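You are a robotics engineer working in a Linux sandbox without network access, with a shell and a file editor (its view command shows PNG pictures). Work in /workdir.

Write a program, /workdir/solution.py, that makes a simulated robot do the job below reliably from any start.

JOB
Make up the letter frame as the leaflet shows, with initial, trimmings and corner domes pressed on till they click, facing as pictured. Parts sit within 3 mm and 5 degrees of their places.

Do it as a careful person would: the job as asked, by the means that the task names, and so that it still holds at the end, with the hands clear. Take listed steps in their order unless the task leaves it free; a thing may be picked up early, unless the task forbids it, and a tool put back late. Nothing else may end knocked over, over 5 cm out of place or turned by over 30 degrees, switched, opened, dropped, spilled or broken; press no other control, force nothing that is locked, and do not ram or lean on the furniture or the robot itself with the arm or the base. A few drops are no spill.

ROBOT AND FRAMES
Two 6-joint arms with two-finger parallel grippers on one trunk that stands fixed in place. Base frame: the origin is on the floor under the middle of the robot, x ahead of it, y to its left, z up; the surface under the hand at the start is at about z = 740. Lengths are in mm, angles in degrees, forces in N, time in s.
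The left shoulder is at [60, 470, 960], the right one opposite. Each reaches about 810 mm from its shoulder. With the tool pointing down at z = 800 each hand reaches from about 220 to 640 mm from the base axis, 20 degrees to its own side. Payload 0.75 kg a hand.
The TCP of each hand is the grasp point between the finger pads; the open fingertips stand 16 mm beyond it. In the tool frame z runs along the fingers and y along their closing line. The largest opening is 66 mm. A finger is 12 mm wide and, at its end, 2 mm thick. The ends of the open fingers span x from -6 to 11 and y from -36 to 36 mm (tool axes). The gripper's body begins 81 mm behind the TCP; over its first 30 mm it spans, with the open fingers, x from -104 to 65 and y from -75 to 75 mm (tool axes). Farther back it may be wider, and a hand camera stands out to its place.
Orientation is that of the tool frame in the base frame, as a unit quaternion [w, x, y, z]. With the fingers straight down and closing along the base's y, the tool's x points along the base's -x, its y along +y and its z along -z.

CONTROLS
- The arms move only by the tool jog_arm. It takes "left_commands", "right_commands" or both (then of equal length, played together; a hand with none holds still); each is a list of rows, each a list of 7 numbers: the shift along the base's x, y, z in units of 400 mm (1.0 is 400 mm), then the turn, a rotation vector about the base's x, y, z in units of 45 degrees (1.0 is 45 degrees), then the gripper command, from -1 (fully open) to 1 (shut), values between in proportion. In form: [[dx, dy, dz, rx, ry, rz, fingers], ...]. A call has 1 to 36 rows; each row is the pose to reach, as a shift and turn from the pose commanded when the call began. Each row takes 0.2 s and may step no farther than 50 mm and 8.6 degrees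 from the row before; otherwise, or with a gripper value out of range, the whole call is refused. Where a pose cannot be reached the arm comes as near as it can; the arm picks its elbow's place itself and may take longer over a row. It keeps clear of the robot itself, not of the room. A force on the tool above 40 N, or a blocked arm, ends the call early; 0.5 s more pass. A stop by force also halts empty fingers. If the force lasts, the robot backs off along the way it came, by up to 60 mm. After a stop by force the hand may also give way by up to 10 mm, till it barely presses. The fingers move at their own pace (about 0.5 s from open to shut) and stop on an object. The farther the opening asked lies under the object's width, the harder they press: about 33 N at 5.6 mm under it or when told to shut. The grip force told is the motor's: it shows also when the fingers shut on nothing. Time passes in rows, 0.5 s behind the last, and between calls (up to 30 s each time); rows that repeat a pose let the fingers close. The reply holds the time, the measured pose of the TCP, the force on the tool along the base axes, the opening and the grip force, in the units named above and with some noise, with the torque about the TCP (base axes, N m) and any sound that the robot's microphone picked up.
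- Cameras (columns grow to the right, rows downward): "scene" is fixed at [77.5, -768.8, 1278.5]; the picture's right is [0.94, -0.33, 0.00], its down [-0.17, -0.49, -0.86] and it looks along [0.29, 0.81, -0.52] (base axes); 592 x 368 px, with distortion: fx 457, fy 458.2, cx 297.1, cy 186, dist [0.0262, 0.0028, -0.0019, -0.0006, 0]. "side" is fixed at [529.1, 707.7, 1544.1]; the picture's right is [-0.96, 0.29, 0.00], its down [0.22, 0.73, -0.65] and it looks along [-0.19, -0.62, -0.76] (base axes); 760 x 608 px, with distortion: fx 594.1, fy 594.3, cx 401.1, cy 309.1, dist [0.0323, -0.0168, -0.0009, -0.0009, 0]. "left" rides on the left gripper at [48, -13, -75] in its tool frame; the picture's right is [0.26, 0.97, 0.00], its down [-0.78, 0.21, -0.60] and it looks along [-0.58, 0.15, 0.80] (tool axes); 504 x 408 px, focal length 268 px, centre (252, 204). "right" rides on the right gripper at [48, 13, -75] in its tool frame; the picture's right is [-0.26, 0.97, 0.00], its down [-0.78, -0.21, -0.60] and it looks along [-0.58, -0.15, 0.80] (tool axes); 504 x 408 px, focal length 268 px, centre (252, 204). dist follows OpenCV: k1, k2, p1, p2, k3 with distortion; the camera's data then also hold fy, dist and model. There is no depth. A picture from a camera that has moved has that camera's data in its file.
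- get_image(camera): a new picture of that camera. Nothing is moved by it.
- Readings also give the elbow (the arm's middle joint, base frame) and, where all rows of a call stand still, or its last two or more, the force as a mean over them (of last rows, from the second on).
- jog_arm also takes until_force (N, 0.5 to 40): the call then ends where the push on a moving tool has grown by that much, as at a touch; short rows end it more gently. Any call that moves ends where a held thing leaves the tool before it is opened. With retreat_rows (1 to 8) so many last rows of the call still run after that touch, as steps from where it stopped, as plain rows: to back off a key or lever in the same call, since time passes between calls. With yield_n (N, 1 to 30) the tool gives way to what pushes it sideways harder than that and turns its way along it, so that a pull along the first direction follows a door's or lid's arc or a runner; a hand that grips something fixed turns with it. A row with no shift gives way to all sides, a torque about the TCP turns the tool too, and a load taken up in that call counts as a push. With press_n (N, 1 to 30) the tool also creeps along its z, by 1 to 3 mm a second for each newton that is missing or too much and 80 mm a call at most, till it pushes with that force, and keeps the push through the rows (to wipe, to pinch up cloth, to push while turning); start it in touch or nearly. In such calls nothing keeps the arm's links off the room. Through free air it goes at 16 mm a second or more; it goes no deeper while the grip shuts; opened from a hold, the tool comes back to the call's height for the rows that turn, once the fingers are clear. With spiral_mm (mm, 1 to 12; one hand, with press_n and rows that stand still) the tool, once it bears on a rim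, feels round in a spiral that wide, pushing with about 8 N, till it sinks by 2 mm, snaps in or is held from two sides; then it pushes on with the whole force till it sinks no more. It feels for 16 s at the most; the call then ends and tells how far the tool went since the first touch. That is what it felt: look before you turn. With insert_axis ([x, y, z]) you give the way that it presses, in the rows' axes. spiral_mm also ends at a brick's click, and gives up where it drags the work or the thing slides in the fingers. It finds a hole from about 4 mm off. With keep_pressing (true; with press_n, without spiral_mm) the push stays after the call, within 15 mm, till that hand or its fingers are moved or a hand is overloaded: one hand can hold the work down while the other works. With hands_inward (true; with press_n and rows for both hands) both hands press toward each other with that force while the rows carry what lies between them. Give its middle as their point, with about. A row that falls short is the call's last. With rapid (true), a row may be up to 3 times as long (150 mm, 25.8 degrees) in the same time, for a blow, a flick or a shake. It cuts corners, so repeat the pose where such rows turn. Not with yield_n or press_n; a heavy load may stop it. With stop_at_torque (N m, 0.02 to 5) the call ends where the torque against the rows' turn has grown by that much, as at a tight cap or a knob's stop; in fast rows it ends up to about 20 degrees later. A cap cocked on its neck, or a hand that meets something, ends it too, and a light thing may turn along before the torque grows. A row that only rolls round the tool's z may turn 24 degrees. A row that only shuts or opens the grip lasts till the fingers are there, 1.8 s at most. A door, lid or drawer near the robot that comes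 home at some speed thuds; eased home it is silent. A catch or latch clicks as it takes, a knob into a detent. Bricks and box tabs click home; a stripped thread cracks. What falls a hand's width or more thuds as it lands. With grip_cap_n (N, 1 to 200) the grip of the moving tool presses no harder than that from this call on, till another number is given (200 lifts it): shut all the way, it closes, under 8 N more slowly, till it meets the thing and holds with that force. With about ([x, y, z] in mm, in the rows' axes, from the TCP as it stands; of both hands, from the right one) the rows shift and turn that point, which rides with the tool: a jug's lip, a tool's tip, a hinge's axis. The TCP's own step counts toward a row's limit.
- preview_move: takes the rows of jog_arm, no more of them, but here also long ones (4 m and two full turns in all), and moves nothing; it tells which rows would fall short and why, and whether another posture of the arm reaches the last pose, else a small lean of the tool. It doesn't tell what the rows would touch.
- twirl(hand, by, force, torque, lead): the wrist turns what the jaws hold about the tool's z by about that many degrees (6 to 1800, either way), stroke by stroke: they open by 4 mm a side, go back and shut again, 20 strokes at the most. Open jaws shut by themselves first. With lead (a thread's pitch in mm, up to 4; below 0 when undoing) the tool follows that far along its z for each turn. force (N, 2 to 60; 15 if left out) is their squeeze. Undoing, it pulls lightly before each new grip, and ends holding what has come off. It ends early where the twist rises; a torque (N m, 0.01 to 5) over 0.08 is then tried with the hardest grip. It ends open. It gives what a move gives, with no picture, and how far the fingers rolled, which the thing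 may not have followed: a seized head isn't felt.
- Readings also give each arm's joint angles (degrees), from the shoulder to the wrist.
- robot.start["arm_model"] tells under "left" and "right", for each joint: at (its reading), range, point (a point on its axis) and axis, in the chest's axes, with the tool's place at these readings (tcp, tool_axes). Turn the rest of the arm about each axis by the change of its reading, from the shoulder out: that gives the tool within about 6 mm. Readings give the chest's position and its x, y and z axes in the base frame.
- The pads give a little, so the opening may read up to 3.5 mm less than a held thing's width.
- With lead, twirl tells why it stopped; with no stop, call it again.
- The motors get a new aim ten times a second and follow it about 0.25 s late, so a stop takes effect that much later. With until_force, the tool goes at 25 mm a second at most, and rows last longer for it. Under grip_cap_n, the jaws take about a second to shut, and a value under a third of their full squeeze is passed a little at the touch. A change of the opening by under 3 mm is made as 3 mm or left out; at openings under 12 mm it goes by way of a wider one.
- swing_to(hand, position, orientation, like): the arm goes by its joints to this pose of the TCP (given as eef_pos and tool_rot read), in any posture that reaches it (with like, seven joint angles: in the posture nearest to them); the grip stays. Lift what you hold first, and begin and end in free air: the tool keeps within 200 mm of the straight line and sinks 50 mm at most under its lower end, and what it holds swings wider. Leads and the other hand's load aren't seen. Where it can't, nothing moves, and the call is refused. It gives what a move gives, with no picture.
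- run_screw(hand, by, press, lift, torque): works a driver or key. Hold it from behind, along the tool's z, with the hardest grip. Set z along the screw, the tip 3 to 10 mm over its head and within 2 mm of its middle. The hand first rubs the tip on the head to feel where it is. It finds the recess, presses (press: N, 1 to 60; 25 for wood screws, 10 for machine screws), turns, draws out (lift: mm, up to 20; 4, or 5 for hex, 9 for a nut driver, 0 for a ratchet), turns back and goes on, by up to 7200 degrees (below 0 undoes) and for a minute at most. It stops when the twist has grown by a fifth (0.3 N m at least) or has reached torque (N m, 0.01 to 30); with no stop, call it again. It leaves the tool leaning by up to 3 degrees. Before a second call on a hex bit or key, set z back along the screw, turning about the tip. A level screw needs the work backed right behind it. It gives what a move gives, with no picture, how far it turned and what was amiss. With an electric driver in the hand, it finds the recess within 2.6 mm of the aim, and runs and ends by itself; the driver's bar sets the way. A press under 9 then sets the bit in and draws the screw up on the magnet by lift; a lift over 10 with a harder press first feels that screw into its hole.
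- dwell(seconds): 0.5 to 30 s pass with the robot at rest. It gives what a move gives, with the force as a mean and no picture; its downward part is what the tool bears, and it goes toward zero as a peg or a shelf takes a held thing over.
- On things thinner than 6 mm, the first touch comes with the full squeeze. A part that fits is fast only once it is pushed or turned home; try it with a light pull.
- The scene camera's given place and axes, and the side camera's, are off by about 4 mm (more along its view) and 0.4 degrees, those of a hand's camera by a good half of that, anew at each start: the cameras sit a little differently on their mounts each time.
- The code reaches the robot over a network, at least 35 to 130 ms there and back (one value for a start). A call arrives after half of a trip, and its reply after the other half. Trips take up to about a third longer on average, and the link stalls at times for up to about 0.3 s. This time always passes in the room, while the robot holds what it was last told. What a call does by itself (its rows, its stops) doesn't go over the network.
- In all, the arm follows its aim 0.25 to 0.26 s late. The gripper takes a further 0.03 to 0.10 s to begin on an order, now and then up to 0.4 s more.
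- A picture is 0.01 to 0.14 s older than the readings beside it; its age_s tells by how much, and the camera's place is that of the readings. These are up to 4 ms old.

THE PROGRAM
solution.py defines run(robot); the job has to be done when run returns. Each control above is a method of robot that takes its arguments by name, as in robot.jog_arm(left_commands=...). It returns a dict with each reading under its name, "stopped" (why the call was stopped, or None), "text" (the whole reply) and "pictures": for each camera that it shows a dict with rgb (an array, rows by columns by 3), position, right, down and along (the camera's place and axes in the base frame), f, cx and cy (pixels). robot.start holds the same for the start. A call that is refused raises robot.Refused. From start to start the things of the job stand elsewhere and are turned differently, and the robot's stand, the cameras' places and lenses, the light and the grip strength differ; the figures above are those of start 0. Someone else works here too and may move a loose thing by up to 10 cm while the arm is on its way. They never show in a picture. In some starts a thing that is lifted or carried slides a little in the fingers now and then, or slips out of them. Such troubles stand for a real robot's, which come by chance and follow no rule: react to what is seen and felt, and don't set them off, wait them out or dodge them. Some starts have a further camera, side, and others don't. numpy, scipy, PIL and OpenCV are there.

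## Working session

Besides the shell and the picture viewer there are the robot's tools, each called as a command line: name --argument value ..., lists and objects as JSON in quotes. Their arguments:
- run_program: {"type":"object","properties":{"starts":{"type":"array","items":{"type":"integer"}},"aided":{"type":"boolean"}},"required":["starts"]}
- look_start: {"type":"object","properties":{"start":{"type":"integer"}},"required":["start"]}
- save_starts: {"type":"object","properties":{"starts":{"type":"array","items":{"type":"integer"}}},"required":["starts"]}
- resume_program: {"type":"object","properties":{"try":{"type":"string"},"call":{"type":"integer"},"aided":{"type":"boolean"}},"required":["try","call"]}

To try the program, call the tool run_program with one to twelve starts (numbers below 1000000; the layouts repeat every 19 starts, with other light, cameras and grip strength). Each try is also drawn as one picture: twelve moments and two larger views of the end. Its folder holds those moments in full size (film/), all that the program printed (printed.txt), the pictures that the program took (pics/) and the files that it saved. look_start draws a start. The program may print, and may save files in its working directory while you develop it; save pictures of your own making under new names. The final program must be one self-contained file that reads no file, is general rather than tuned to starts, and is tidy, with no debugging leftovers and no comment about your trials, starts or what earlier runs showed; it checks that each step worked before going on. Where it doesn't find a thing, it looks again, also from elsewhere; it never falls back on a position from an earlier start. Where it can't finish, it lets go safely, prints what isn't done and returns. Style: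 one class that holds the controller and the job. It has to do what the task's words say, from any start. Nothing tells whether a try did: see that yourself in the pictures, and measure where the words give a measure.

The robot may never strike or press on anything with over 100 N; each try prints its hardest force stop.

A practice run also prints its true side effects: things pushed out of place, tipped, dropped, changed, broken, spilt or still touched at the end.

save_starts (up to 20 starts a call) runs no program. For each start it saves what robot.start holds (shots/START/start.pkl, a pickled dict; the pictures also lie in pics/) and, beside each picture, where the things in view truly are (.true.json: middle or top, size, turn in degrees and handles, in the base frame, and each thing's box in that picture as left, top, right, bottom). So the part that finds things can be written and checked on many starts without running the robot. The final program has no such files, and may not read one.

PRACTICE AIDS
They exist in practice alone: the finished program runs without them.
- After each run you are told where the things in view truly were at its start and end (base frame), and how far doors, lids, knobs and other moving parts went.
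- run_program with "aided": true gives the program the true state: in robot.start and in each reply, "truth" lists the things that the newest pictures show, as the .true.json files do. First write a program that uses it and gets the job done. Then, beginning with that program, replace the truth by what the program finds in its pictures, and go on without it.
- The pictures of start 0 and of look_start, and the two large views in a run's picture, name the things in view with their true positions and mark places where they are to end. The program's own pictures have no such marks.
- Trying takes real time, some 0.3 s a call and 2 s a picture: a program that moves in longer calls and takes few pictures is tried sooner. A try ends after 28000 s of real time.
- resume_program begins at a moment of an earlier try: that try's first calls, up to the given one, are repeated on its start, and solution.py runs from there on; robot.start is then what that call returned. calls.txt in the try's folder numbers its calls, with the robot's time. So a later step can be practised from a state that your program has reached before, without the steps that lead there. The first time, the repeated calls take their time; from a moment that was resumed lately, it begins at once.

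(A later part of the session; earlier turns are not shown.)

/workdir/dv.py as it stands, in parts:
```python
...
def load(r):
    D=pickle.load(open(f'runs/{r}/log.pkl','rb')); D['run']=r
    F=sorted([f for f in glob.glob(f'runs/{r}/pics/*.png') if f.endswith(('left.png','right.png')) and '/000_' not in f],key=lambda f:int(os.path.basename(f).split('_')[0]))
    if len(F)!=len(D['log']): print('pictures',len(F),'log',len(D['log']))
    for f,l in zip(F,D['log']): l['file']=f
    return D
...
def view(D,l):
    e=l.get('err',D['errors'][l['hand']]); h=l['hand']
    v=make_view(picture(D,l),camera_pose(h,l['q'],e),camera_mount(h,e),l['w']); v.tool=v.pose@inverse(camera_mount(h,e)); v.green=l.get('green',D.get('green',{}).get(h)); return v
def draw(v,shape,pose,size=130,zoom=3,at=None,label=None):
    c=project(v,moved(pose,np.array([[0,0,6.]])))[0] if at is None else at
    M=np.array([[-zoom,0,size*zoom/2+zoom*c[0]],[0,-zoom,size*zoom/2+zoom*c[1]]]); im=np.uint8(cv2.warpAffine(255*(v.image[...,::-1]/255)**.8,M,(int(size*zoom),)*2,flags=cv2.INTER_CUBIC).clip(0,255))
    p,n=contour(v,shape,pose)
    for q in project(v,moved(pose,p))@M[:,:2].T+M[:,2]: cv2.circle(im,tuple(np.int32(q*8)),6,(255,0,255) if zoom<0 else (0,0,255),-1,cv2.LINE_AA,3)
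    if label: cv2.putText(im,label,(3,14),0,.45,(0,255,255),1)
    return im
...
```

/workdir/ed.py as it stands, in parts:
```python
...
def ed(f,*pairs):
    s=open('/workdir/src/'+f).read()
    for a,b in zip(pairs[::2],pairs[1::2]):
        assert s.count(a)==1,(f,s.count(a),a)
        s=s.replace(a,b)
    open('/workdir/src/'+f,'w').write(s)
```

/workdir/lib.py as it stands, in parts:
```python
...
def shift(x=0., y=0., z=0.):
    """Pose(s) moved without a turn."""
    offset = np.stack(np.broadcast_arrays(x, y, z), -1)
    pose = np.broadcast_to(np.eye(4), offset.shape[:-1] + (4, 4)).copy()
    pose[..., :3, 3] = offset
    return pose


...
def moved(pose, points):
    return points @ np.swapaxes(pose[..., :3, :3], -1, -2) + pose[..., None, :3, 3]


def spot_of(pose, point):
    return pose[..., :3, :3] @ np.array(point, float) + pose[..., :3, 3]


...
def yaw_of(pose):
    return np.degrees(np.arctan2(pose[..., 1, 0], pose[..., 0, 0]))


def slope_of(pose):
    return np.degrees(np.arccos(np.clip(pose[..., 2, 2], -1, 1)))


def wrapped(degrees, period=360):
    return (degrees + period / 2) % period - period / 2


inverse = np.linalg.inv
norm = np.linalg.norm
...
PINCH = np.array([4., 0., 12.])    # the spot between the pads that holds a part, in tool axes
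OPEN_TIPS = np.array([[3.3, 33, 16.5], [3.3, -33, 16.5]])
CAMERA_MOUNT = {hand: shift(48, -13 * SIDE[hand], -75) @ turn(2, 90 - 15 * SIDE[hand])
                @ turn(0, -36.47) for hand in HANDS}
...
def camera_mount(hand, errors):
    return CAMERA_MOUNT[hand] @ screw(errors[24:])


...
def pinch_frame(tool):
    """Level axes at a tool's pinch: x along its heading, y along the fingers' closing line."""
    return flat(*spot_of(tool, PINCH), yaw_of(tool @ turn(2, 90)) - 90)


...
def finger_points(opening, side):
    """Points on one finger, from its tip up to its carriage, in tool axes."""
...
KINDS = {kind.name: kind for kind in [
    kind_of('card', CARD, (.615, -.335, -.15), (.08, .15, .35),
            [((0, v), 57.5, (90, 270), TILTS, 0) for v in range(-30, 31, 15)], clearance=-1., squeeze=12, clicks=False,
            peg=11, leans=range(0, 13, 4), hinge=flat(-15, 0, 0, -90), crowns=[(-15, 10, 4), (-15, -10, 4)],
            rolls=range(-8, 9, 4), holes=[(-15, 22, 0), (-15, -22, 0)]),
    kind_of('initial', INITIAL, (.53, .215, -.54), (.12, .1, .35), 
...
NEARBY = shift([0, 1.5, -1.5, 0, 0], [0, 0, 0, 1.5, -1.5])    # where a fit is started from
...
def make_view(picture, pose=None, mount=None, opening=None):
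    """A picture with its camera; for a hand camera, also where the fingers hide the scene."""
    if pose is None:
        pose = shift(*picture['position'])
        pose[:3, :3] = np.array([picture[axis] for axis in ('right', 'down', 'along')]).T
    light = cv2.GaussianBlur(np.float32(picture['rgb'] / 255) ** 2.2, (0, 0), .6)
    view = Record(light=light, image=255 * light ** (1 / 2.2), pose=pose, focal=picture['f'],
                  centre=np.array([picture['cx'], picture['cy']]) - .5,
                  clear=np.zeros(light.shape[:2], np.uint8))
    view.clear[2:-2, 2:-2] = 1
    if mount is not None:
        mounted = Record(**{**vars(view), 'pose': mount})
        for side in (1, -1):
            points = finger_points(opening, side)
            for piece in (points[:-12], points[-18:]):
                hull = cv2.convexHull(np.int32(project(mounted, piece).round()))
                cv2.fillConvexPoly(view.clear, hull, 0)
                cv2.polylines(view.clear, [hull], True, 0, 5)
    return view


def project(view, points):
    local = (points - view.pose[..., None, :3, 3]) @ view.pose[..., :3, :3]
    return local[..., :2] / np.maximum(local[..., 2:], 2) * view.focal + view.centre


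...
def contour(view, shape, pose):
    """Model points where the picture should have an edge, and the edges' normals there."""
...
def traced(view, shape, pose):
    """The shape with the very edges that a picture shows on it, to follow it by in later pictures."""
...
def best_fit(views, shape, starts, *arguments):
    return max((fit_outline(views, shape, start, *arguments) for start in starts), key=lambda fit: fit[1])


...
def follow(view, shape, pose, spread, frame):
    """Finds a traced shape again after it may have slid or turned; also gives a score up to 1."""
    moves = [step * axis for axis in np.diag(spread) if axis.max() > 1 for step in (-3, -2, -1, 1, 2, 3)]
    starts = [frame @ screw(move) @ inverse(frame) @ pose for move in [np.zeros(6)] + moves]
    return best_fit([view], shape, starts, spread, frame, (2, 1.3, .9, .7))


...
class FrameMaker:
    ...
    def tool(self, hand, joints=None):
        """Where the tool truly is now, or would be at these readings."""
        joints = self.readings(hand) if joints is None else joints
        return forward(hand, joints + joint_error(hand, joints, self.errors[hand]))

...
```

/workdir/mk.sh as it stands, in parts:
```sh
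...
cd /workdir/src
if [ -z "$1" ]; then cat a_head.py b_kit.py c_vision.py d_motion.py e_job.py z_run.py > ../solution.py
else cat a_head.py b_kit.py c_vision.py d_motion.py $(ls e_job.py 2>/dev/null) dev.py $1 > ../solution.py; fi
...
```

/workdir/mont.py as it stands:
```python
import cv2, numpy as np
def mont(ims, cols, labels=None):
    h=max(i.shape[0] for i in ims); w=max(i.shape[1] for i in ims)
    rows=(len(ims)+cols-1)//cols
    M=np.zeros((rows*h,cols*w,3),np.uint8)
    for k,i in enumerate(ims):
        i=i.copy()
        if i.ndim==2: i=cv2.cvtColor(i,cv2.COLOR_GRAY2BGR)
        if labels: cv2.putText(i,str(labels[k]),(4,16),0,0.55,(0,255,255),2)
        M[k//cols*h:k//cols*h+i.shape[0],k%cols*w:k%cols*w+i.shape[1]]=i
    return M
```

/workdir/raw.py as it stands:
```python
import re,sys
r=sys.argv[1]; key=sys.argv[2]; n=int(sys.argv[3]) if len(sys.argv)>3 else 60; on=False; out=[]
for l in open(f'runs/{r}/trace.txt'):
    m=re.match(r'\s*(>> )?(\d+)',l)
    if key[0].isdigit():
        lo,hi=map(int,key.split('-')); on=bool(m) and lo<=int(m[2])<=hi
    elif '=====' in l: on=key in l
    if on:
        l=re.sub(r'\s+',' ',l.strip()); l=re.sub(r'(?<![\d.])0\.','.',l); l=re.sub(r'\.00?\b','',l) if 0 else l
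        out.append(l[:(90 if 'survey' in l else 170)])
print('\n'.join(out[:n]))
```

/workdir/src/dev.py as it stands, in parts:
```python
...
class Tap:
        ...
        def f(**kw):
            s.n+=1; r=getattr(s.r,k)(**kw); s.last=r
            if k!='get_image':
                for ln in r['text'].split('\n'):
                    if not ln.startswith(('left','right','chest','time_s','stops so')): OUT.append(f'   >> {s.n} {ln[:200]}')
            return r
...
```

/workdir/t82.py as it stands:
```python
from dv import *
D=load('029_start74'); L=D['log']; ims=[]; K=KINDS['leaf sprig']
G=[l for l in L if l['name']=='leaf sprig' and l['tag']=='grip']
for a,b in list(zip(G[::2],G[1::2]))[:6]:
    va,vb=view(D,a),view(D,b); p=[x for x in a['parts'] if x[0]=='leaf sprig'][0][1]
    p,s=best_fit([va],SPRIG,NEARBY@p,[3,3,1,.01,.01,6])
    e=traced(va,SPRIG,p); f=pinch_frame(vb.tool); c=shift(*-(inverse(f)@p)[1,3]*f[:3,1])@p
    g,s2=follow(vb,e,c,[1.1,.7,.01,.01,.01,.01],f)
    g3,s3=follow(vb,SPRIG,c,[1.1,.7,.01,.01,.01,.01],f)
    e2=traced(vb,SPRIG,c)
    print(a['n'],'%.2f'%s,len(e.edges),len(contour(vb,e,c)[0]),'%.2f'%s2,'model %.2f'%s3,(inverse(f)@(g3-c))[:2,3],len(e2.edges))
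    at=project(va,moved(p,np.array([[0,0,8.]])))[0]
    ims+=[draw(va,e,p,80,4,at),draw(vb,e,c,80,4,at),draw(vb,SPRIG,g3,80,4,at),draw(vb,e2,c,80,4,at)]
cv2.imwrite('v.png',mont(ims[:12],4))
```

View /workdir/v.png

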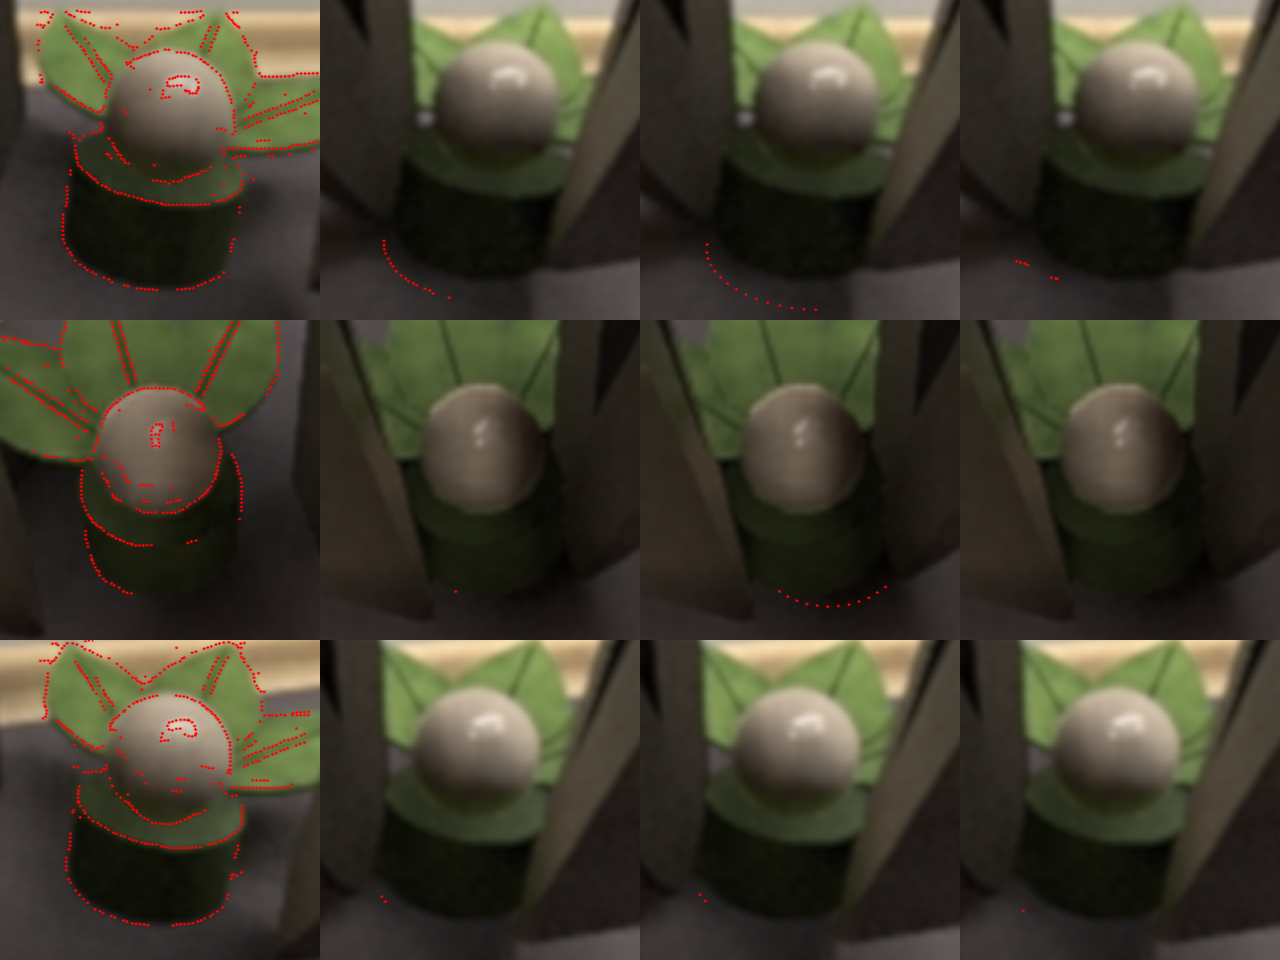

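```bash
cd /workdir; cat > t83.py <<'E'
from dv import *
ims=[]
for r,ns in (('029_start74',(1059,1096,1248)),('029_start82',(988,1031)),('029_start60',(954,))):
  D=load(r)
  for l in D['log']:
    if l['n'] in ns:
        v=view(D,l); im=np.uint8(255*(v.image[...,::-1]/255)**.7).copy(); m=Record(**{**vars(v),'pose':camera_mount(l['hand'],l['err'])})
        for side in (1,-1):
            P=finger_points(l['w'],side)
            for piece,c in ((P[:-12],(0,0,255)),(P[-18:],(255,255,0))):
                cv2.polylines(im,[cv2.convexHull(np.int32(project(m,piece).round()))],True,c,1)
        print(r,l['n'],l['hand'],l['w'],l['err'][24:])
        ims.append(im[::-1,::-1])
cv2.imwrite('v.png',mont(ims,3))
E
python3 t83.py
```

```text
029_start74 1059 left 14.0 [ 0.1   3.07  7.47 -0.32  0.12  0.12]
029_start74 1096 right 14.0 [ 0.03  0.59 -2.2   0.03 -0.04 -0.1 ]
029_start74 1248 right 14.0 [ 0.03  0.59 -2.2   0.03 -0.04 -0.1 ]
029_start82 988 right 14.0 [-2.14 -0.27  5.92 -0.18  0.16  0.1 ]
029_start82 1031 left 14.0 [-2.3  -0.36  5.65  0.02 -0.06 -0.14]
029_start60 954 left 13.9 [-0.75  1.36  3.41 -0.14  0.24  0.12]
```

View /workdir/v.png

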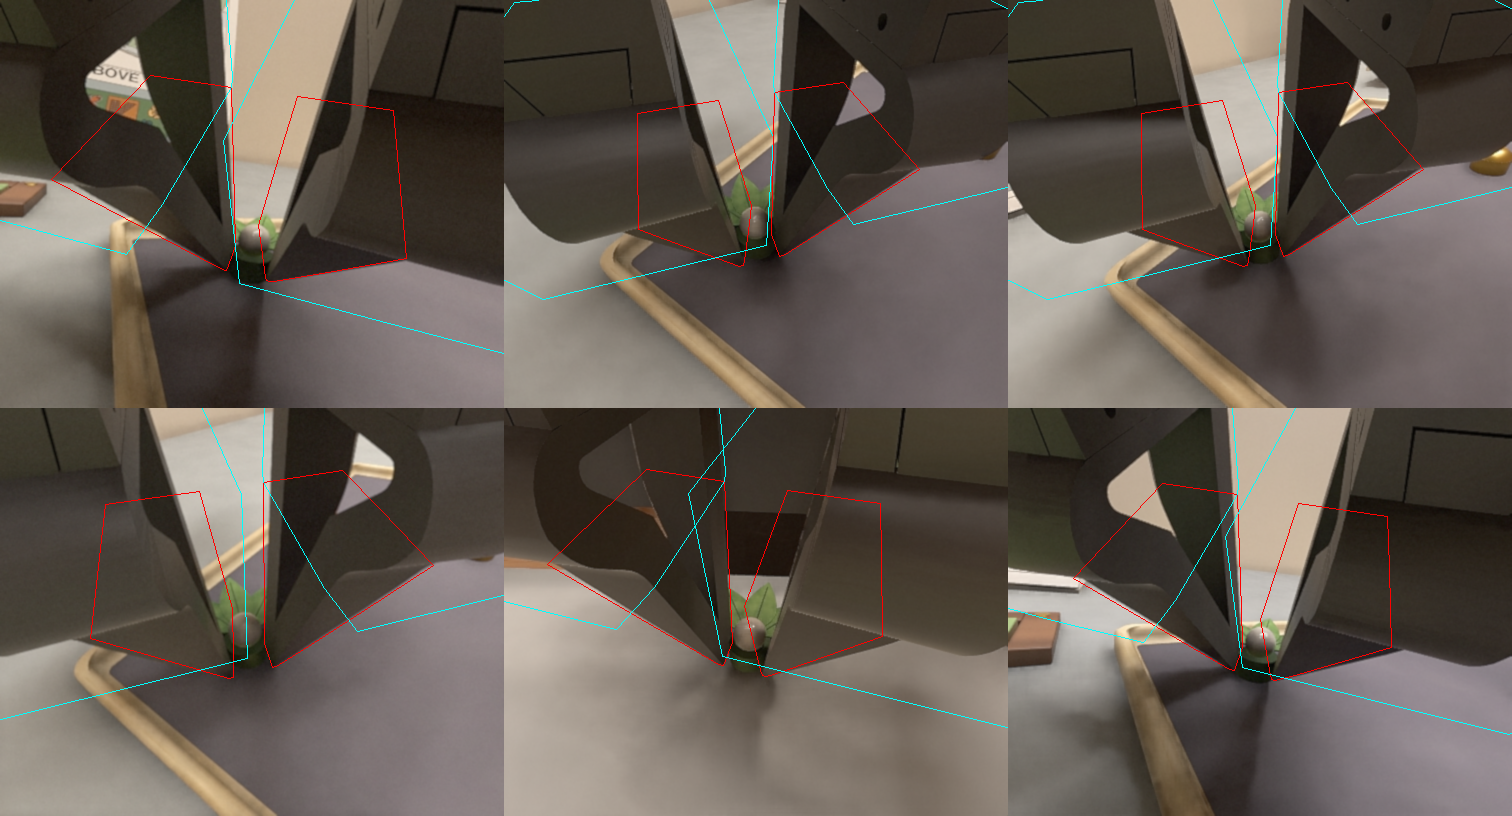

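```bash
cd /workdir; cat > t84.py <<'E'
from dv import *
def pieces(w,side):
    def sec(d,k=.2): return [(-1.6-.13*d,0,16.5-d),(8.2+.255*d,k*d,16.5-d),(8.2+.255*d,1.5+.3*d,16.5-d),(-1.6-.13*d,1.5+.3*d,16.5-d)]
    blade=np.array(sec(0)+sec(57))
    car=np.array(sec(57)+[(-12,0,-66),(-10,30,-42),(31.5,30,-42),(31.5,30,-62),(24,14,-62)])
    return [(p+[0,w/2,0])*[1,side,1] for p in (blade,car)]
ims=[]; r=sys.argv[1]; hand=sys.argv[2]
D=load(r); got=[]
for w in (0,14,17,22,28,38,45,57,66):
    c=[l for l in D['log'] if l['hand']==hand and abs(l['w']-w)<2.5]
    if not c: continue
    l=max(c[:12],key=lambda l:cv2.imread(l['file'])[100:300,200:300].mean())
    v=view(D,l); im=np.uint8(255*(v.image[...,::-1]/255)**.6).copy(); m=Record(**{**vars(v),'pose':camera_mount(l['hand'],l['err'])})
    for side in (1,-1):
        for piece,c in zip(pieces(l['w'],side),((0,0,255),(255,255,0))):
            cv2.polylines(im,[cv2.convexHull(np.int32(project(m,piece).round()))],True,c,1)
    ims.append(im[::-1,::-1][:330]); got.append(l['w'])
print(l['err'][24:])
cv2.imwrite('v.png',mont(ims[:9],3,got))
E
python3 t84.py 029_start82 left
```

```text
[-1.21  0.11  5.24 -0.02 -0.08 -0.02]
```

View /workdir/v.png

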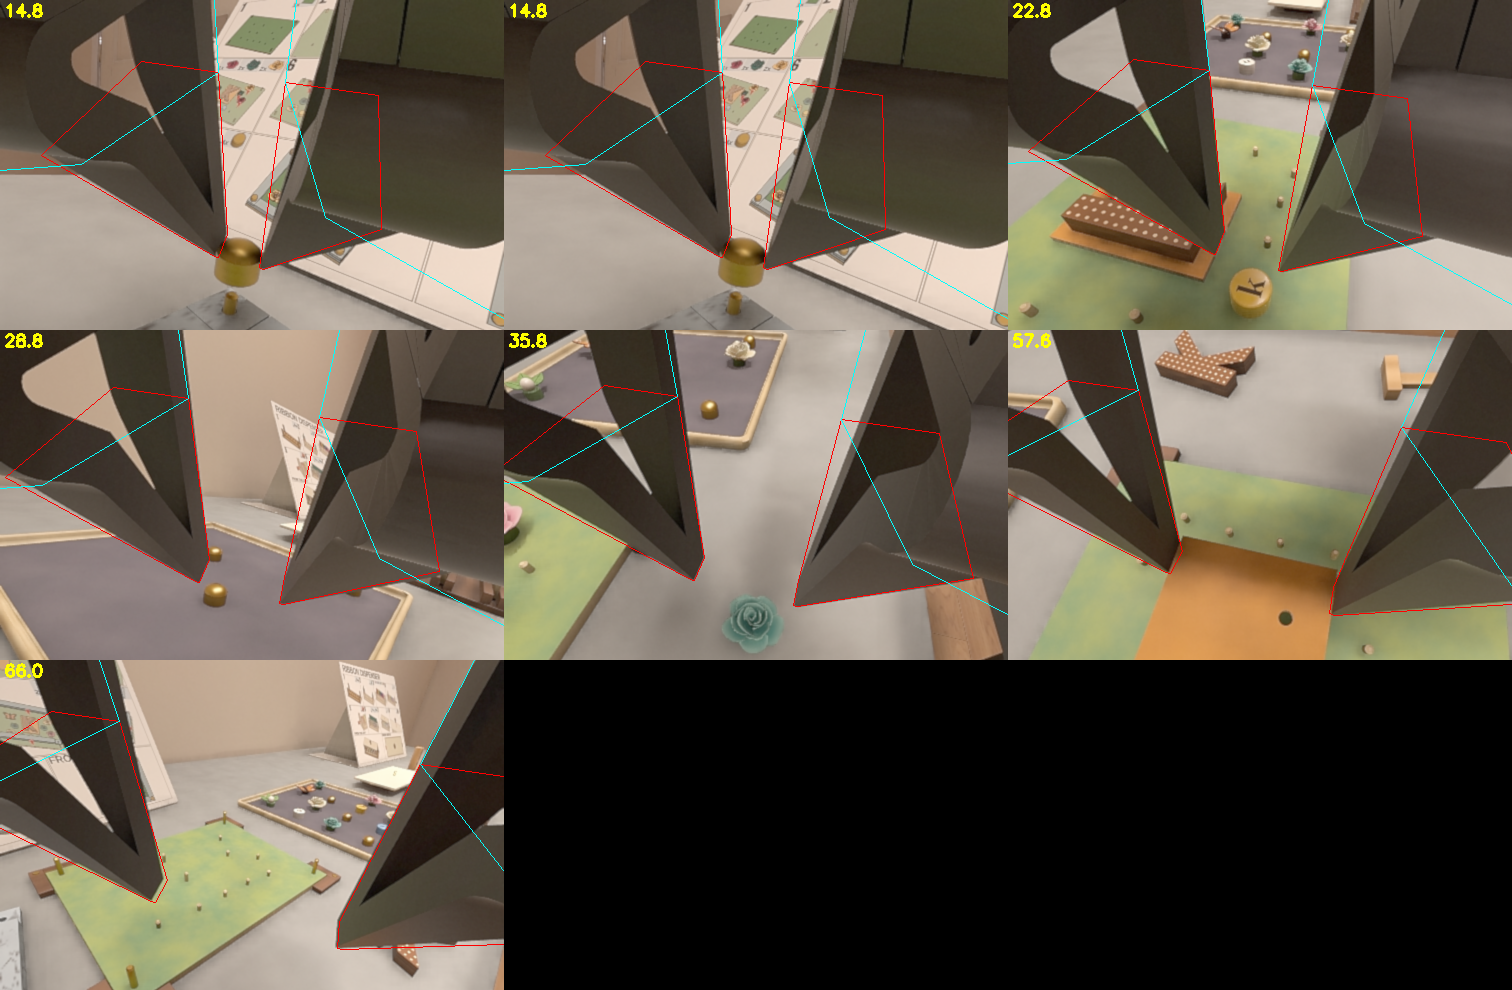

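```bash
cd /workdir; cp -r src src_v6; python3 - <<'E'
from ed import ed
ed('c_vision.py','''        for side in (1, -1):
            points = finger_points(opening, side)
            for piece in (points[:-12], points[-18:]):
                hull = cv2.convexHull(np.int32(project(mounted, piece).round()))
                cv2.fillConvexPoly(view.clear, hull, 0)
                cv2.polylines(view.clear, [hull], True, 0, 5)
''','''        for piece, side in product(FINGER_IN_VIEW, (1, -1)):
            hull = cv2.convexHull(np.int32(project(mounted, (piece + [0, opening / 2, 0]) * [1, side, 1]).round()))
            cv2.fillConvexPoly(view.clear, hull, 0)
            cv2.polylines(view.clear, [hull], True, 0, 5)
''')
ed('a_head.py','''CAMERA_MOUNT = {''','''FINGER_ROOT = [(-9, 0, -40.5), (22.7, 14, -40.5), (22.7, 18.6, -40.5), (-9, 18.6, -40.5)]
FINGER_IN_VIEW = [np.array(FINGER_ROOT + corners) for corners in (    # blade and carriage; y counts from the pad
    list(product((-1.6, 8.2), (0, 1.5), [16.5])),
    [(-12, 0, -66), (-10, 30, -42), (31.5, 30, -42), (31.5, 30, -62), (24, 14, -62)])]
CAMERA_MOUNT = {''')
E
cp lib.py lib_old.py; ./mk.sh e12.py; python3 t82.py
```

```text
1056 0.66 492 230 0.50 model 0.49 [4.88 0.48] 207
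1093 0.68 554 269 0.68 model 0.60 [-0.05 -0.26] 264
1154 0.70 491 244 0.57 model 0.52 [2.5  0.44] 225
1184 0.67 491 250 0.17 model 0.20 [ 0.68 -0.15] 138
1245 0.70 570 288 0.63 model 0.65 [ 0.54 -0.09] 273
1279 0.74 561 310 0.69 model 0.66 [0.15 0.37] 330
```

View /workdir/v.png

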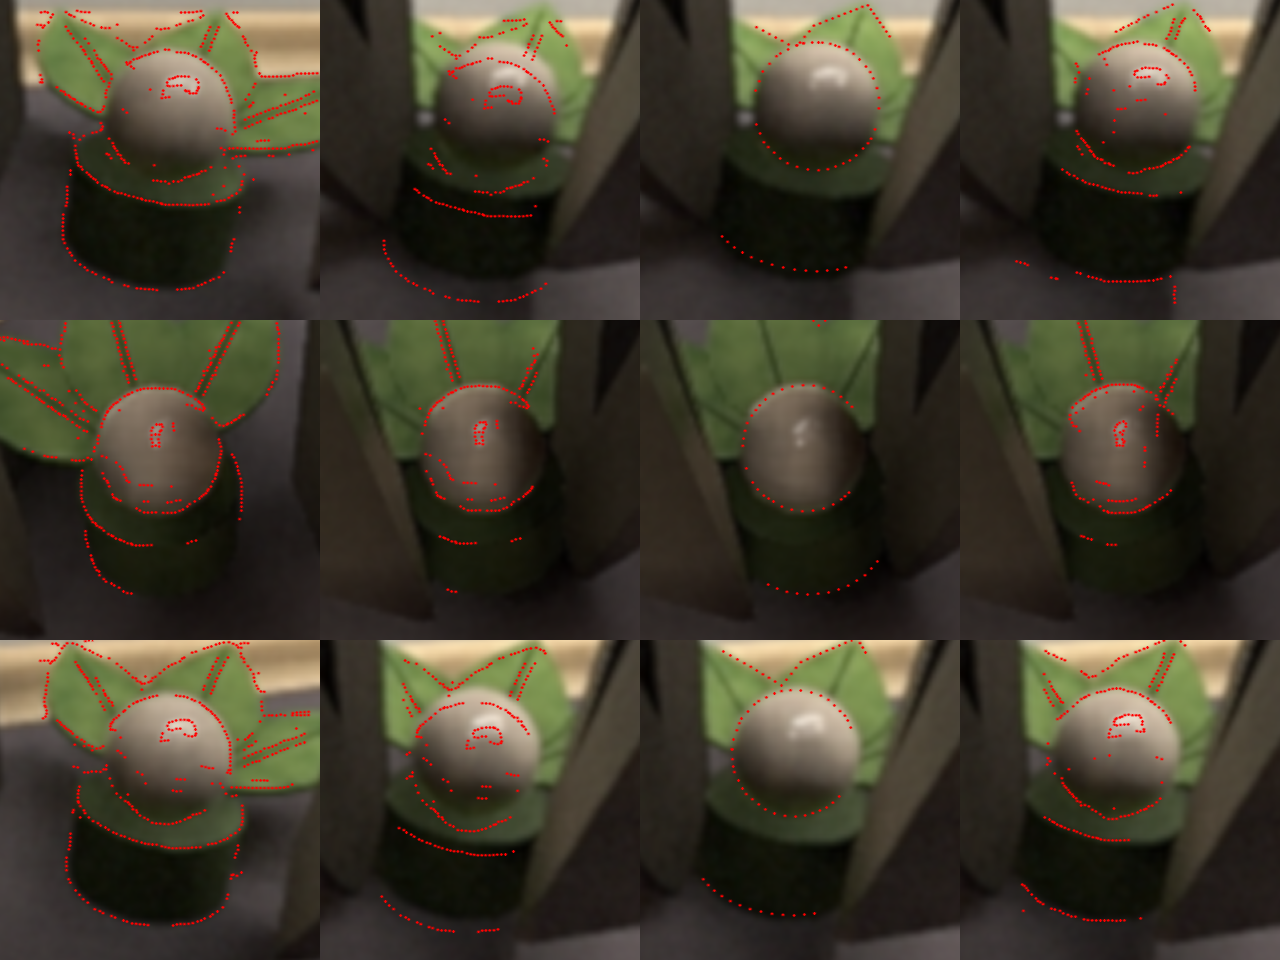

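```bash
cd /workdir; cat > t85.py <<'E'
from dv import *
name=sys.argv[1]; K=KINDS[name]
for r in sorted(glob.glob('runs/'+sys.argv[2])):
    r=os.path.basename(r); D=load(r); L=D['log']
    G=[l for l in L if l['name']==name and l['tag']=='grip']
    for a,b in list(zip(G[::2],G[1::2])):
        va,vb=view(D,a),view(D,b); p=min([x[1] for x in a['parts'] if x[0]==name and not x[2] and x[1] is not None],key=lambda p:norm((p-va.tool)[:2,3]))
        p,s=best_fit([va],K.shape,NEARBY@p,[3,3,.7,.01,.01,4 if K.period and not K.letter else .01])
        e=traced(va,K.shape,p); f=pinch_frame(vb.tool); c=shift(*-(inverse(f)@p)[1,3]*f[:3,1])@p
        g,s2=follow(vb,e,c,[1.8,.7,.3,.01,.01,3 if not K.letter and K.period else .01],f)
        print(r[4:],a['n'],a['hand'][0],'tilt %.0f'%(180-slope_of(vb.tool)),'head %.0f'%yaw_of(pinch_frame(inverse(p)@vb.tool)),'w',b['w'],'%.2f %.2f'%(s,s2),len(contour(vb,e,c)[0]),'pinch before',spot_of(inverse(p)@va.tool,PINCH).round(1),'moved',(inverse(f)@(g-c))[:3,3].round(1),'%.1f'%wrapped(yaw_of(g)-yaw_of(c)))
E
python3 t85.py 'leaf sprig' '029_*'
```

```text
start60 951 l tilt 40 head -5 w 13.9 0.72 0.63 240 pinch before [-4.6  0.6  7.1] moved [0.4 0.1 1.2] -1.8
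start61 1065 r tilt 10 head -0 w 14.0 0.64 0.63 274 pinch before [-3.3  0.1  5.9] moved [ 2.5 -0.1  0.6] 1.8
start61 1104 l tilt 25 head 0 w 13.8 0.74 0.71 249 pinch before [-3.4 -0.1  6. ] moved [0.  0.  0.1] 0.4
start62 919 r tilt 10 head 0 w 13.9 0.67 0.67 245 pinch before [-2.9 -0.3  5.8] moved [2.1 0.1 0.4] -0.0
start67 1006 r tilt 10 head 0 w 14.1 0.65 0.71 231 pinch before [-3.5  0.2  5.2] moved [ 0.6 -0.  -0.2] 0.5
start67 1039 r tilt 30 head -0 w 13.8 0.69 0.66 250 pinch before [-3.5 -0.4  7. ] moved [1.2 0.1 0.6] 0.5
start67 1081 l tilt 30 head 0 w 13.8 0.72 0.65 225 pinch before [-3.7  0.1  6.1] moved [0.4 0.2 0.5] -0.6
start72 1046 r tilt 20 head -0 w 14.0 0.68 0.71 270 pinch before [-4.3 -0.2  6.4] moved [0.1 0.  0.2] -0.2
start72 1098 l tilt 35 head -0 w 13.9 0.73 0.65 246 pinch before [-2.8  1.4  5.6] moved [-0.  -0.1 -0. ] -1.0
start73 1098 r tilt 10 head 5 w 13.6 0.60 0.56 244 pinch before [-4.8 -0.3  5.2] moved [ 0.2 -0.  -0.1] 0.4
start74 1056 l tilt 40 head 0 w 14.0 0.66 0.62 230 pinch before [-3.2 -0.4  7.7] moved [1.9 0.1 1. ] 0.5
start74 1093 r tilt 10 head 0 w 14.0 0.67 0.72 267 pinch before [-4.3 -0.4  4.5] moved [ 0.1 -0.1 -0.2] -0.7
start74 1154 l tilt 34 head 3 w 13.7 0.70 0.65 246 pinch before [-7.   0.8  6.4] moved [0.9 0.2 0.7] 0.2
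start74 1184 l tilt 40 head 5 w 14.0 0.67 0.31 249 pinch before [-4.  -0.2  6.5] moved [7.6 1.2 0.3] 2.1
start74 1245 r tilt 20 head 0 w 14.0 0.70 0.65 288 pinch before [-3.9 -0.7  5.4] moved [ 0.4 -0.1  0.1] 0.9
start74 1279 l tilt 20 head 5 w 13.7 0.74 0.72 310 pinch before [-4.7  0.1  5.7] moved [-0.1  0.2  0.2] -0.5
start74 1311 l tilt 15 head -2 w 14.0 0.70 0.63 286 pinch before [-4.  -0.1  5.3] moved [0.6 0.1 0.6] 0.1
start82 985 r tilt 10 head 1 w 14.0 0.67 0.67 272 pinch before [-4.9  0.4  6.2] moved [-0.3  0.1  0. ] 0.6
start82 1028 l tilt 10 head 0 w 14.0 0.79 0.73 330 pinch before [-3.9  0.2  5.7] moved [ 0.3 -0.   0.4] -0.7
start87 1311 r tilt 40 head 10 w 13.6 0.70 0.65 304 pinch before [-3.6 -0.6  7.2] moved [0.4 0.1 0.1] 2.3
start87 1351 l tilt 40 head 11 w 13.6 0.66 0.63 161 pinch before [-4.8 -0.8  7.7] moved [ 0.3 -0.2  0.5] -3.8
start88 955 r tilt 10 head 1 w 13.9 0.73 0.62 344 pinch before [-3.9  0.2  6. ] moved [0.5 0.  0. ] -0.8
start89 975 r tilt 10 head 0 w 13.9 0.68 0.64 263 pinch before [-4.2  0.   5.6] moved [ 0.4 -0.  -0.1] -0.1
start89 1024 r tilt 25 head -0 w 13.9 0.71 0.59 253 pinch before [-4.   0.3  7.3] moved [ 0.  -0.1  0.5] 0.1
start94 1349 r tilt 25 head 1 w 14.0 0.74 0.62 343 pinch before [-3.6 -0.7  5.4] moved [ 0.3  0.1 -0.1] 1.2
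start94 1395 l tilt 35 head 5 w 14.0 0.72 0.66 251 pinch before [-2.6  0.7  6.7] moved [1.1 0.1 0.5] 2.7
```

```bash
cd /workdir; python3 raw.py 029_start87 butterfly 70
```

```text
969 ===== butterfly [-62.0 40.0] cpu 49
974 inspect butterfly .33 .68 [665.6 -330.2 744.0] -122.50 [1.6 1.8]
974 plan right 11.78 tilt 25.00 rest ([389.2 4.0 740.0] -90.39)
977 above right .52 [-.7 -1.1] .10
986 push -.4/6 2.3/1 side [2.8 -.0]
986 rise -1.60
999 shut 25.20 .57 [.6 -.1] -1.10
1003 hover .57 [-.0 .1] -.10 .20 25.20
1009 push -.4/8 -.4/1 side [.1 .3]
1009 down 1.34
1014 inspect butterfly .30 .71 [390.0 6.5 740.0] -90.06 [.8 2.5]
1014 plan left 6.79 tilt 45.00 rest (lean .00 False)
1018 above left .52 [-.2 -.1] -.68
1025 push -.1/7 .0/5 side [.3 -.2]
1025 rise .19
1033 shut 38.90 .70 [.1 -.1] .28
1037 hover .67 [.2 -.7] -.33 -.32 38.80
1044 push -.3/5 1.6/1 side [.4 -1.2]
1045 felt -1.48 .61 [2.3 -.6]
1047 hover .43 [-.7 1.4] 6.67 1.46 38.80
1052 at [.5 -1.7 1.5]
1056 push -.1/9 -.1/11 -.2/13 -.3/3 side [.4 .3]
1056 set .00 .00 8.35 9
1059 hover .45 [-1.0 1.6] 7.86 1.25 38.60
1071 at [1.4 -.6 .4]
1075 push -.1/5 -.2/9 -.5/12 -.5/2 side [-.5 -.5]
1075 set -.52 .48 6.91 9
1078 hover .37 [-.6 2.5] 8.41 -.07 37.60
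1084 at [-.4 -1.0 .8]
1089 push -.1/7 -.4/11 -1.6/12 -1.7/12 -1.9/5 side [1.2 .6]
1089 set -.51 1.00 6.09 9
1092 hover .27 [-.8 2.7] 6.13 2.69 36.60
1096 hover .30 [-.0 4.3] 3.28 -.11 36.60
1104 push -.0/12 -.0/6 side [.4 -.4]
1104 down 3.55
1110 inspect butterfly .40 .49 [389.7 6.5 740.0] 178.82 [-.3 .1]
1117 askew .51 [389.5 6.1 740.7] 1.77 .51
1117 upright .51
1117 inspect butterfly .23 .60 [388.2 7.1 740.0] 179.09 [-1.6 .5]
1117 inspect butterfly .22 .32 [394.2 4.6 740.0] -4.38 [4.4 -2.0]
1117 truth ()
1117 plan left 10.86 tilt 45.00 rest (lean .00 False)
1120 above left .46 [1.9 -1.5] -.40
1128 push -.0/10 -.0/5 side [.8 -.0]
1128 rise .74
>> 1134 stopped in row 3 (left hand): the held thing left the tool; the commanded pose is now the measured one
1134 STOP the left arm was stopped: stopped in row 3 (left hand): the held thing left the tool; the commanded pose is now the measured one
1142 inspect butterfly .00 .03 [386.7 4.6 740.0] -172.72 [-1.5 -2.5]
1150 askew .09 [374.2 5.1 749.8] 108.46 -15.36
1150 upright .04
1150 inspect butterfly .00 .13 [380.4 -2.5 740.0] -166.31 [-6.2 -7.1]
1150 inspect butterfly .00 .04 [382.8 .4 740.0] 75.27 [-3.9 -4.2]
1150 truth ()
1177 survey False ((butterf [380.0 -2.0 -166.0]) (leaf sp [660.0 -216.0 -36.0]) (long mo [
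1180 inspect butterfly .00 .13 [380.0 -8.5 740.0] 90.11 [-.4 -6.0]
1187 askew .16 [379.8 -5.7 746.3] 69.25 -5.59
1187 upright .09
1187 inspect butterfly .00 .13 [375.4 -12.2 740.0] -107.40 [-4.6 -3.7]
1187 inspect butterfly .00 .17 [375.9 -11.6 740.0] -120.36 [-4.2 -3.1]
1187 truth ()
1214 survey False ((butterf [376.0 -12.0 -120.0]) (leaf sp [660.0 -216.0 -36.0]) (long mo 
1217 inspect butterfly .00 .15 [374.8 -17.6 740.0] 112.42 [-1.1 -6.0]
1225 askew .23 [383.2 -17.3 745.3] 95.96 -10.60
1225 upright .14
1225 inspect butterfly .00 .23 [375.4 -21.1 740.0] 171.28 [.7 -3.5]
1225 inspect butterfly .00 .15 [372.7 -22.3 740.0] 123.62 [-2.1 -4.7]
1225 truth ()
1252 survey False ((butterf [375.0 -21.0 171.0]) (leaf sp [660.0 -216.0 -36.0]) (long mo [
1255 inspect butterfly .00 .22 [374.6 -22.3 740.0] -62.91 [-.8 -1.2]
1263 askew .23 [374.4 -15.5 742.9] 85.92 -13.15
```

```bash
cd /workdir; python3 t85.py butterfly '029_*'; python3 st.py '029_*'
```

```text
start60 861 r tilt 0 head 180 w 25.3 0.64 0.53 543 pinch before [-0.   1.9  7.3] moved [ 0.3  1.2 -0.1] -3.5
start60 901 l tilt 0 head -0 w 25.3 0.68 0.71 534 pinch before [-0.2  1.1  6.9] moved [ 0.5 -1.1 -0.2] 2.2
start61 972 r tilt 0 head 180 w 25.2 0.65 0.67 463 pinch before [0.3 2.1 6.9] moved [-0.4  1.1  0. ] -2.6
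start61 1015 l tilt 25 head -0 w 25.2 0.52 0.66 540 pinch before [3.4 2.  6.6] moved [ 1.1 -1.6  0.4] 0.4
start62 847 r tilt 36 head 131 w 40.9 0.57 0.36 527 pinch before [0.  4.5 8.8] moved [ 5.9  0.6 -0.2] 3.7
start67 905 r tilt 0 head -180 w 25.5 0.65 0.70 449 pinch before [0.1 1.4 7.2] moved [-0.7  0.9 -0.3] -1.9
start67 953 l tilt 5 head -180 w 25.5 0.65 0.45 523 pinch before [0.4 1.9 5.9] moved [ 0.2  1.1 -0.2] -3.3
start72 948 r tilt 6 head 1 w 25.1 0.69 0.40 528 pinch before [-1.2  1.8  8.2] moved [-0.6 -0.8 -0.1] 1.0
start72 989 l tilt 35 head -0 w 25.4 0.53 0.64 454 pinch before [6.1 3.2 6.6] moved [ 0.3 -1.5 -0. ] 3.0
start73 848 r tilt 4 head -0 w 25.2 0.64 0.40 432 pinch before [0.2 2.2 9.7] moved [ 0.1 -0.8  0.1] -2.9
start73 887 l tilt 45 head 90 w 38.1 0.62 0.66 530 pinch before [0.1 4.4 8.8] moved [1.8 0.3 0.6] -0.9
start73 1034 l tilt 40 head 90 w 38.1 0.53 0.65 554 pinch before [-1.   3.2  7.3] moved [ 1.7 -0.1 -0.5] -0.0
start74 959 r tilt 0 head -180 w 25.2 0.66 0.55 500 pinch before [0.5 1.1 7.4] moved [ 1.5  0.9 -0.4] 0.3
start74 997 l tilt 0 head 0 w 25.2 0.59 0.62 588 pinch before [-0.4  1.5  5.3] moved [ 0.7 -1.2  0.6] 0.2
start82 888 r tilt 0 head -180 w 25.2 0.66 0.66 377 pinch before [-0.1  1.1  6.7] moved [1.4 1.2 0.2] -3.8
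start82 929 l tilt 0 head 0 w 26.2 0.64 0.64 812 pinch before [0.9 2.2 5.3] moved [ 0.1 -1.4 -0.5] 2.9
start87 996 r tilt 25 head -180 w 25.2 0.61 0.48 633 pinch before [-1.8  0.8  7.6] moved [ 1.2  0.8 -0.3] 0.5
start87 1030 l tilt 45 head 90 w 38.9 0.55 0.72 318 pinch before [0.2 4.8 8.3] moved [ 0.9  0.  -0.2] 0.2
start88 770 r tilt 35 head -179 w 25.4 0.53 0.31 491 pinch before [-5.1  2.1  8.3] moved [5.4 0.5 0.2] -1.7
start89 916 r tilt 35 head -179 w 25.4 0.48 0.59 312 pinch before [-4.   1.8  7.5] moved [-0.5  1.3  0.7] -1.7
start94 1236 r tilt 5 head 0 w 25.2 0.71 0.37 661 pinch before [-0.6  2.   7.1] moved [ 0.6 -0.4  0. ] 7.7
start94 1283 l tilt 30 head 91 w 39.2 0.57 0.67 664 pinch before [0.3 3.  8.9] moved [0.6 0.3 0. ] -1.0
card 16 picks, 4 to rest: 
initial 17 picks, 2 to rest: 60@30:puuuuu 61@25:2pu 62@25:pu 67@10:Xa 67@30:puuu 72@35:pu 73@45:3pu 74@0:uuu 82@15:pu 87@45:pu 88@15:p 89@15:Xs 89@15:uuu 89@35:Xs 89@10:Xr 89@5:Xr 94@35:puu
bead 45 picks, 6 to rest: 60@30:2 62@10:t 72@30:Xa 73@15:2p 74@0:2 82@30:Xa 87@35:t 87@30:2p 94@15:p 94@40:Xa 94@25:2
large rose 32 picks, 7 to rest: 61@40:Xa 61@40:u 74@45:tu 94@50:2puu
small rose 37 picks, 11 to rest: 74@25:0D 94@20:0D
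medium rose 19 picks, 5 to rest: 61@20:Xa 61@0:Xa 87@0:Xs 89@0:0D
butterfly 23 picks, 9 to rest: 62@35:2u 73@45:6D 73@40:u 87@45:3D 87@45:Xr 88@35:9u 89@35:u 94@30:u
sprig 26 picks, 9 to rest: 60@40:ttt 67@10:Xs 73@10:tttt 74@40:Xs 74@10:Xs 74@35:Xs 74@40:Xs 74@20:Xs 74@15:Xs 87@40:u 89@10:0D 94@35:t
moulding 62 picks, 11 to rest: 61@35:4 72@35:p 72@10:3 73@35:Xa 88@5:9D 88@0:9D 89@30:3 89@5:2 89@5:Xs
dome 64 picks, 10 to rest: 60@20:2 60@20:pp 60@5:p 61@5:0D 61@5:0D 61@5:D 62@40:p 62@20:p 62@0:3p 72@25:p 72@45:2D 72@40:p 73@30:p 73@0:3 74@35:pu 74@35:p 82@40:3 82@20:p 82@5:p 87@10:p 89@40:3p 89@5:0D 89@5:4uuu 89@5:3p 94@55:pu 94@20:p
```

```bash
cd /workdir; cat > t86.py <<'E'
from dv import *
name=sys.argv[1]; K=KINDS[name]; ims=[]
for r,n in [x.split(':') for x in sys.argv[2:]]:
    D=load('029_start'+r); L=D['log']; i=[i for i,l in enumerate(L) if l['n']==int(n)][0]; a,b,c=L[i:i+3]
    va,vb,vc=view(D,a),view(D,b),view(D,c); p=min([x[1] for x in a['parts'] if x[0]==name and not x[2] and x[1] is not None],key=lambda p:norm((p-va.tool)[:2,3]))
    p,s=best_fit([va],K.shape,NEARBY@p,[3,3,.7,.01,.01,4])
    at=project(va,moved(p,np.array([[0,0,8.]])))[0]; E=Record(**{**vars(K.shape),'edges':np.zeros((0,5))})
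    ims+=[draw(va,K.shape,p,140,2.6,at,f'{r}:{n} before'),draw(vb,E,p,140,2.6,at,'shut'),draw(vc,E,p,140,2.6,at,'next')]
    if c['held']: ims.append(draw(vc,K.shape,vc.tool@c['held'][1],140,2.6,at,'held pose'))
    else: ims.append(ims[-1]*0)
cv2.imwrite('v.png',mont(ims,4))
E
python3 t86.py butterfly 88:770 94:1236 72:948
```

```text
(no output)
```

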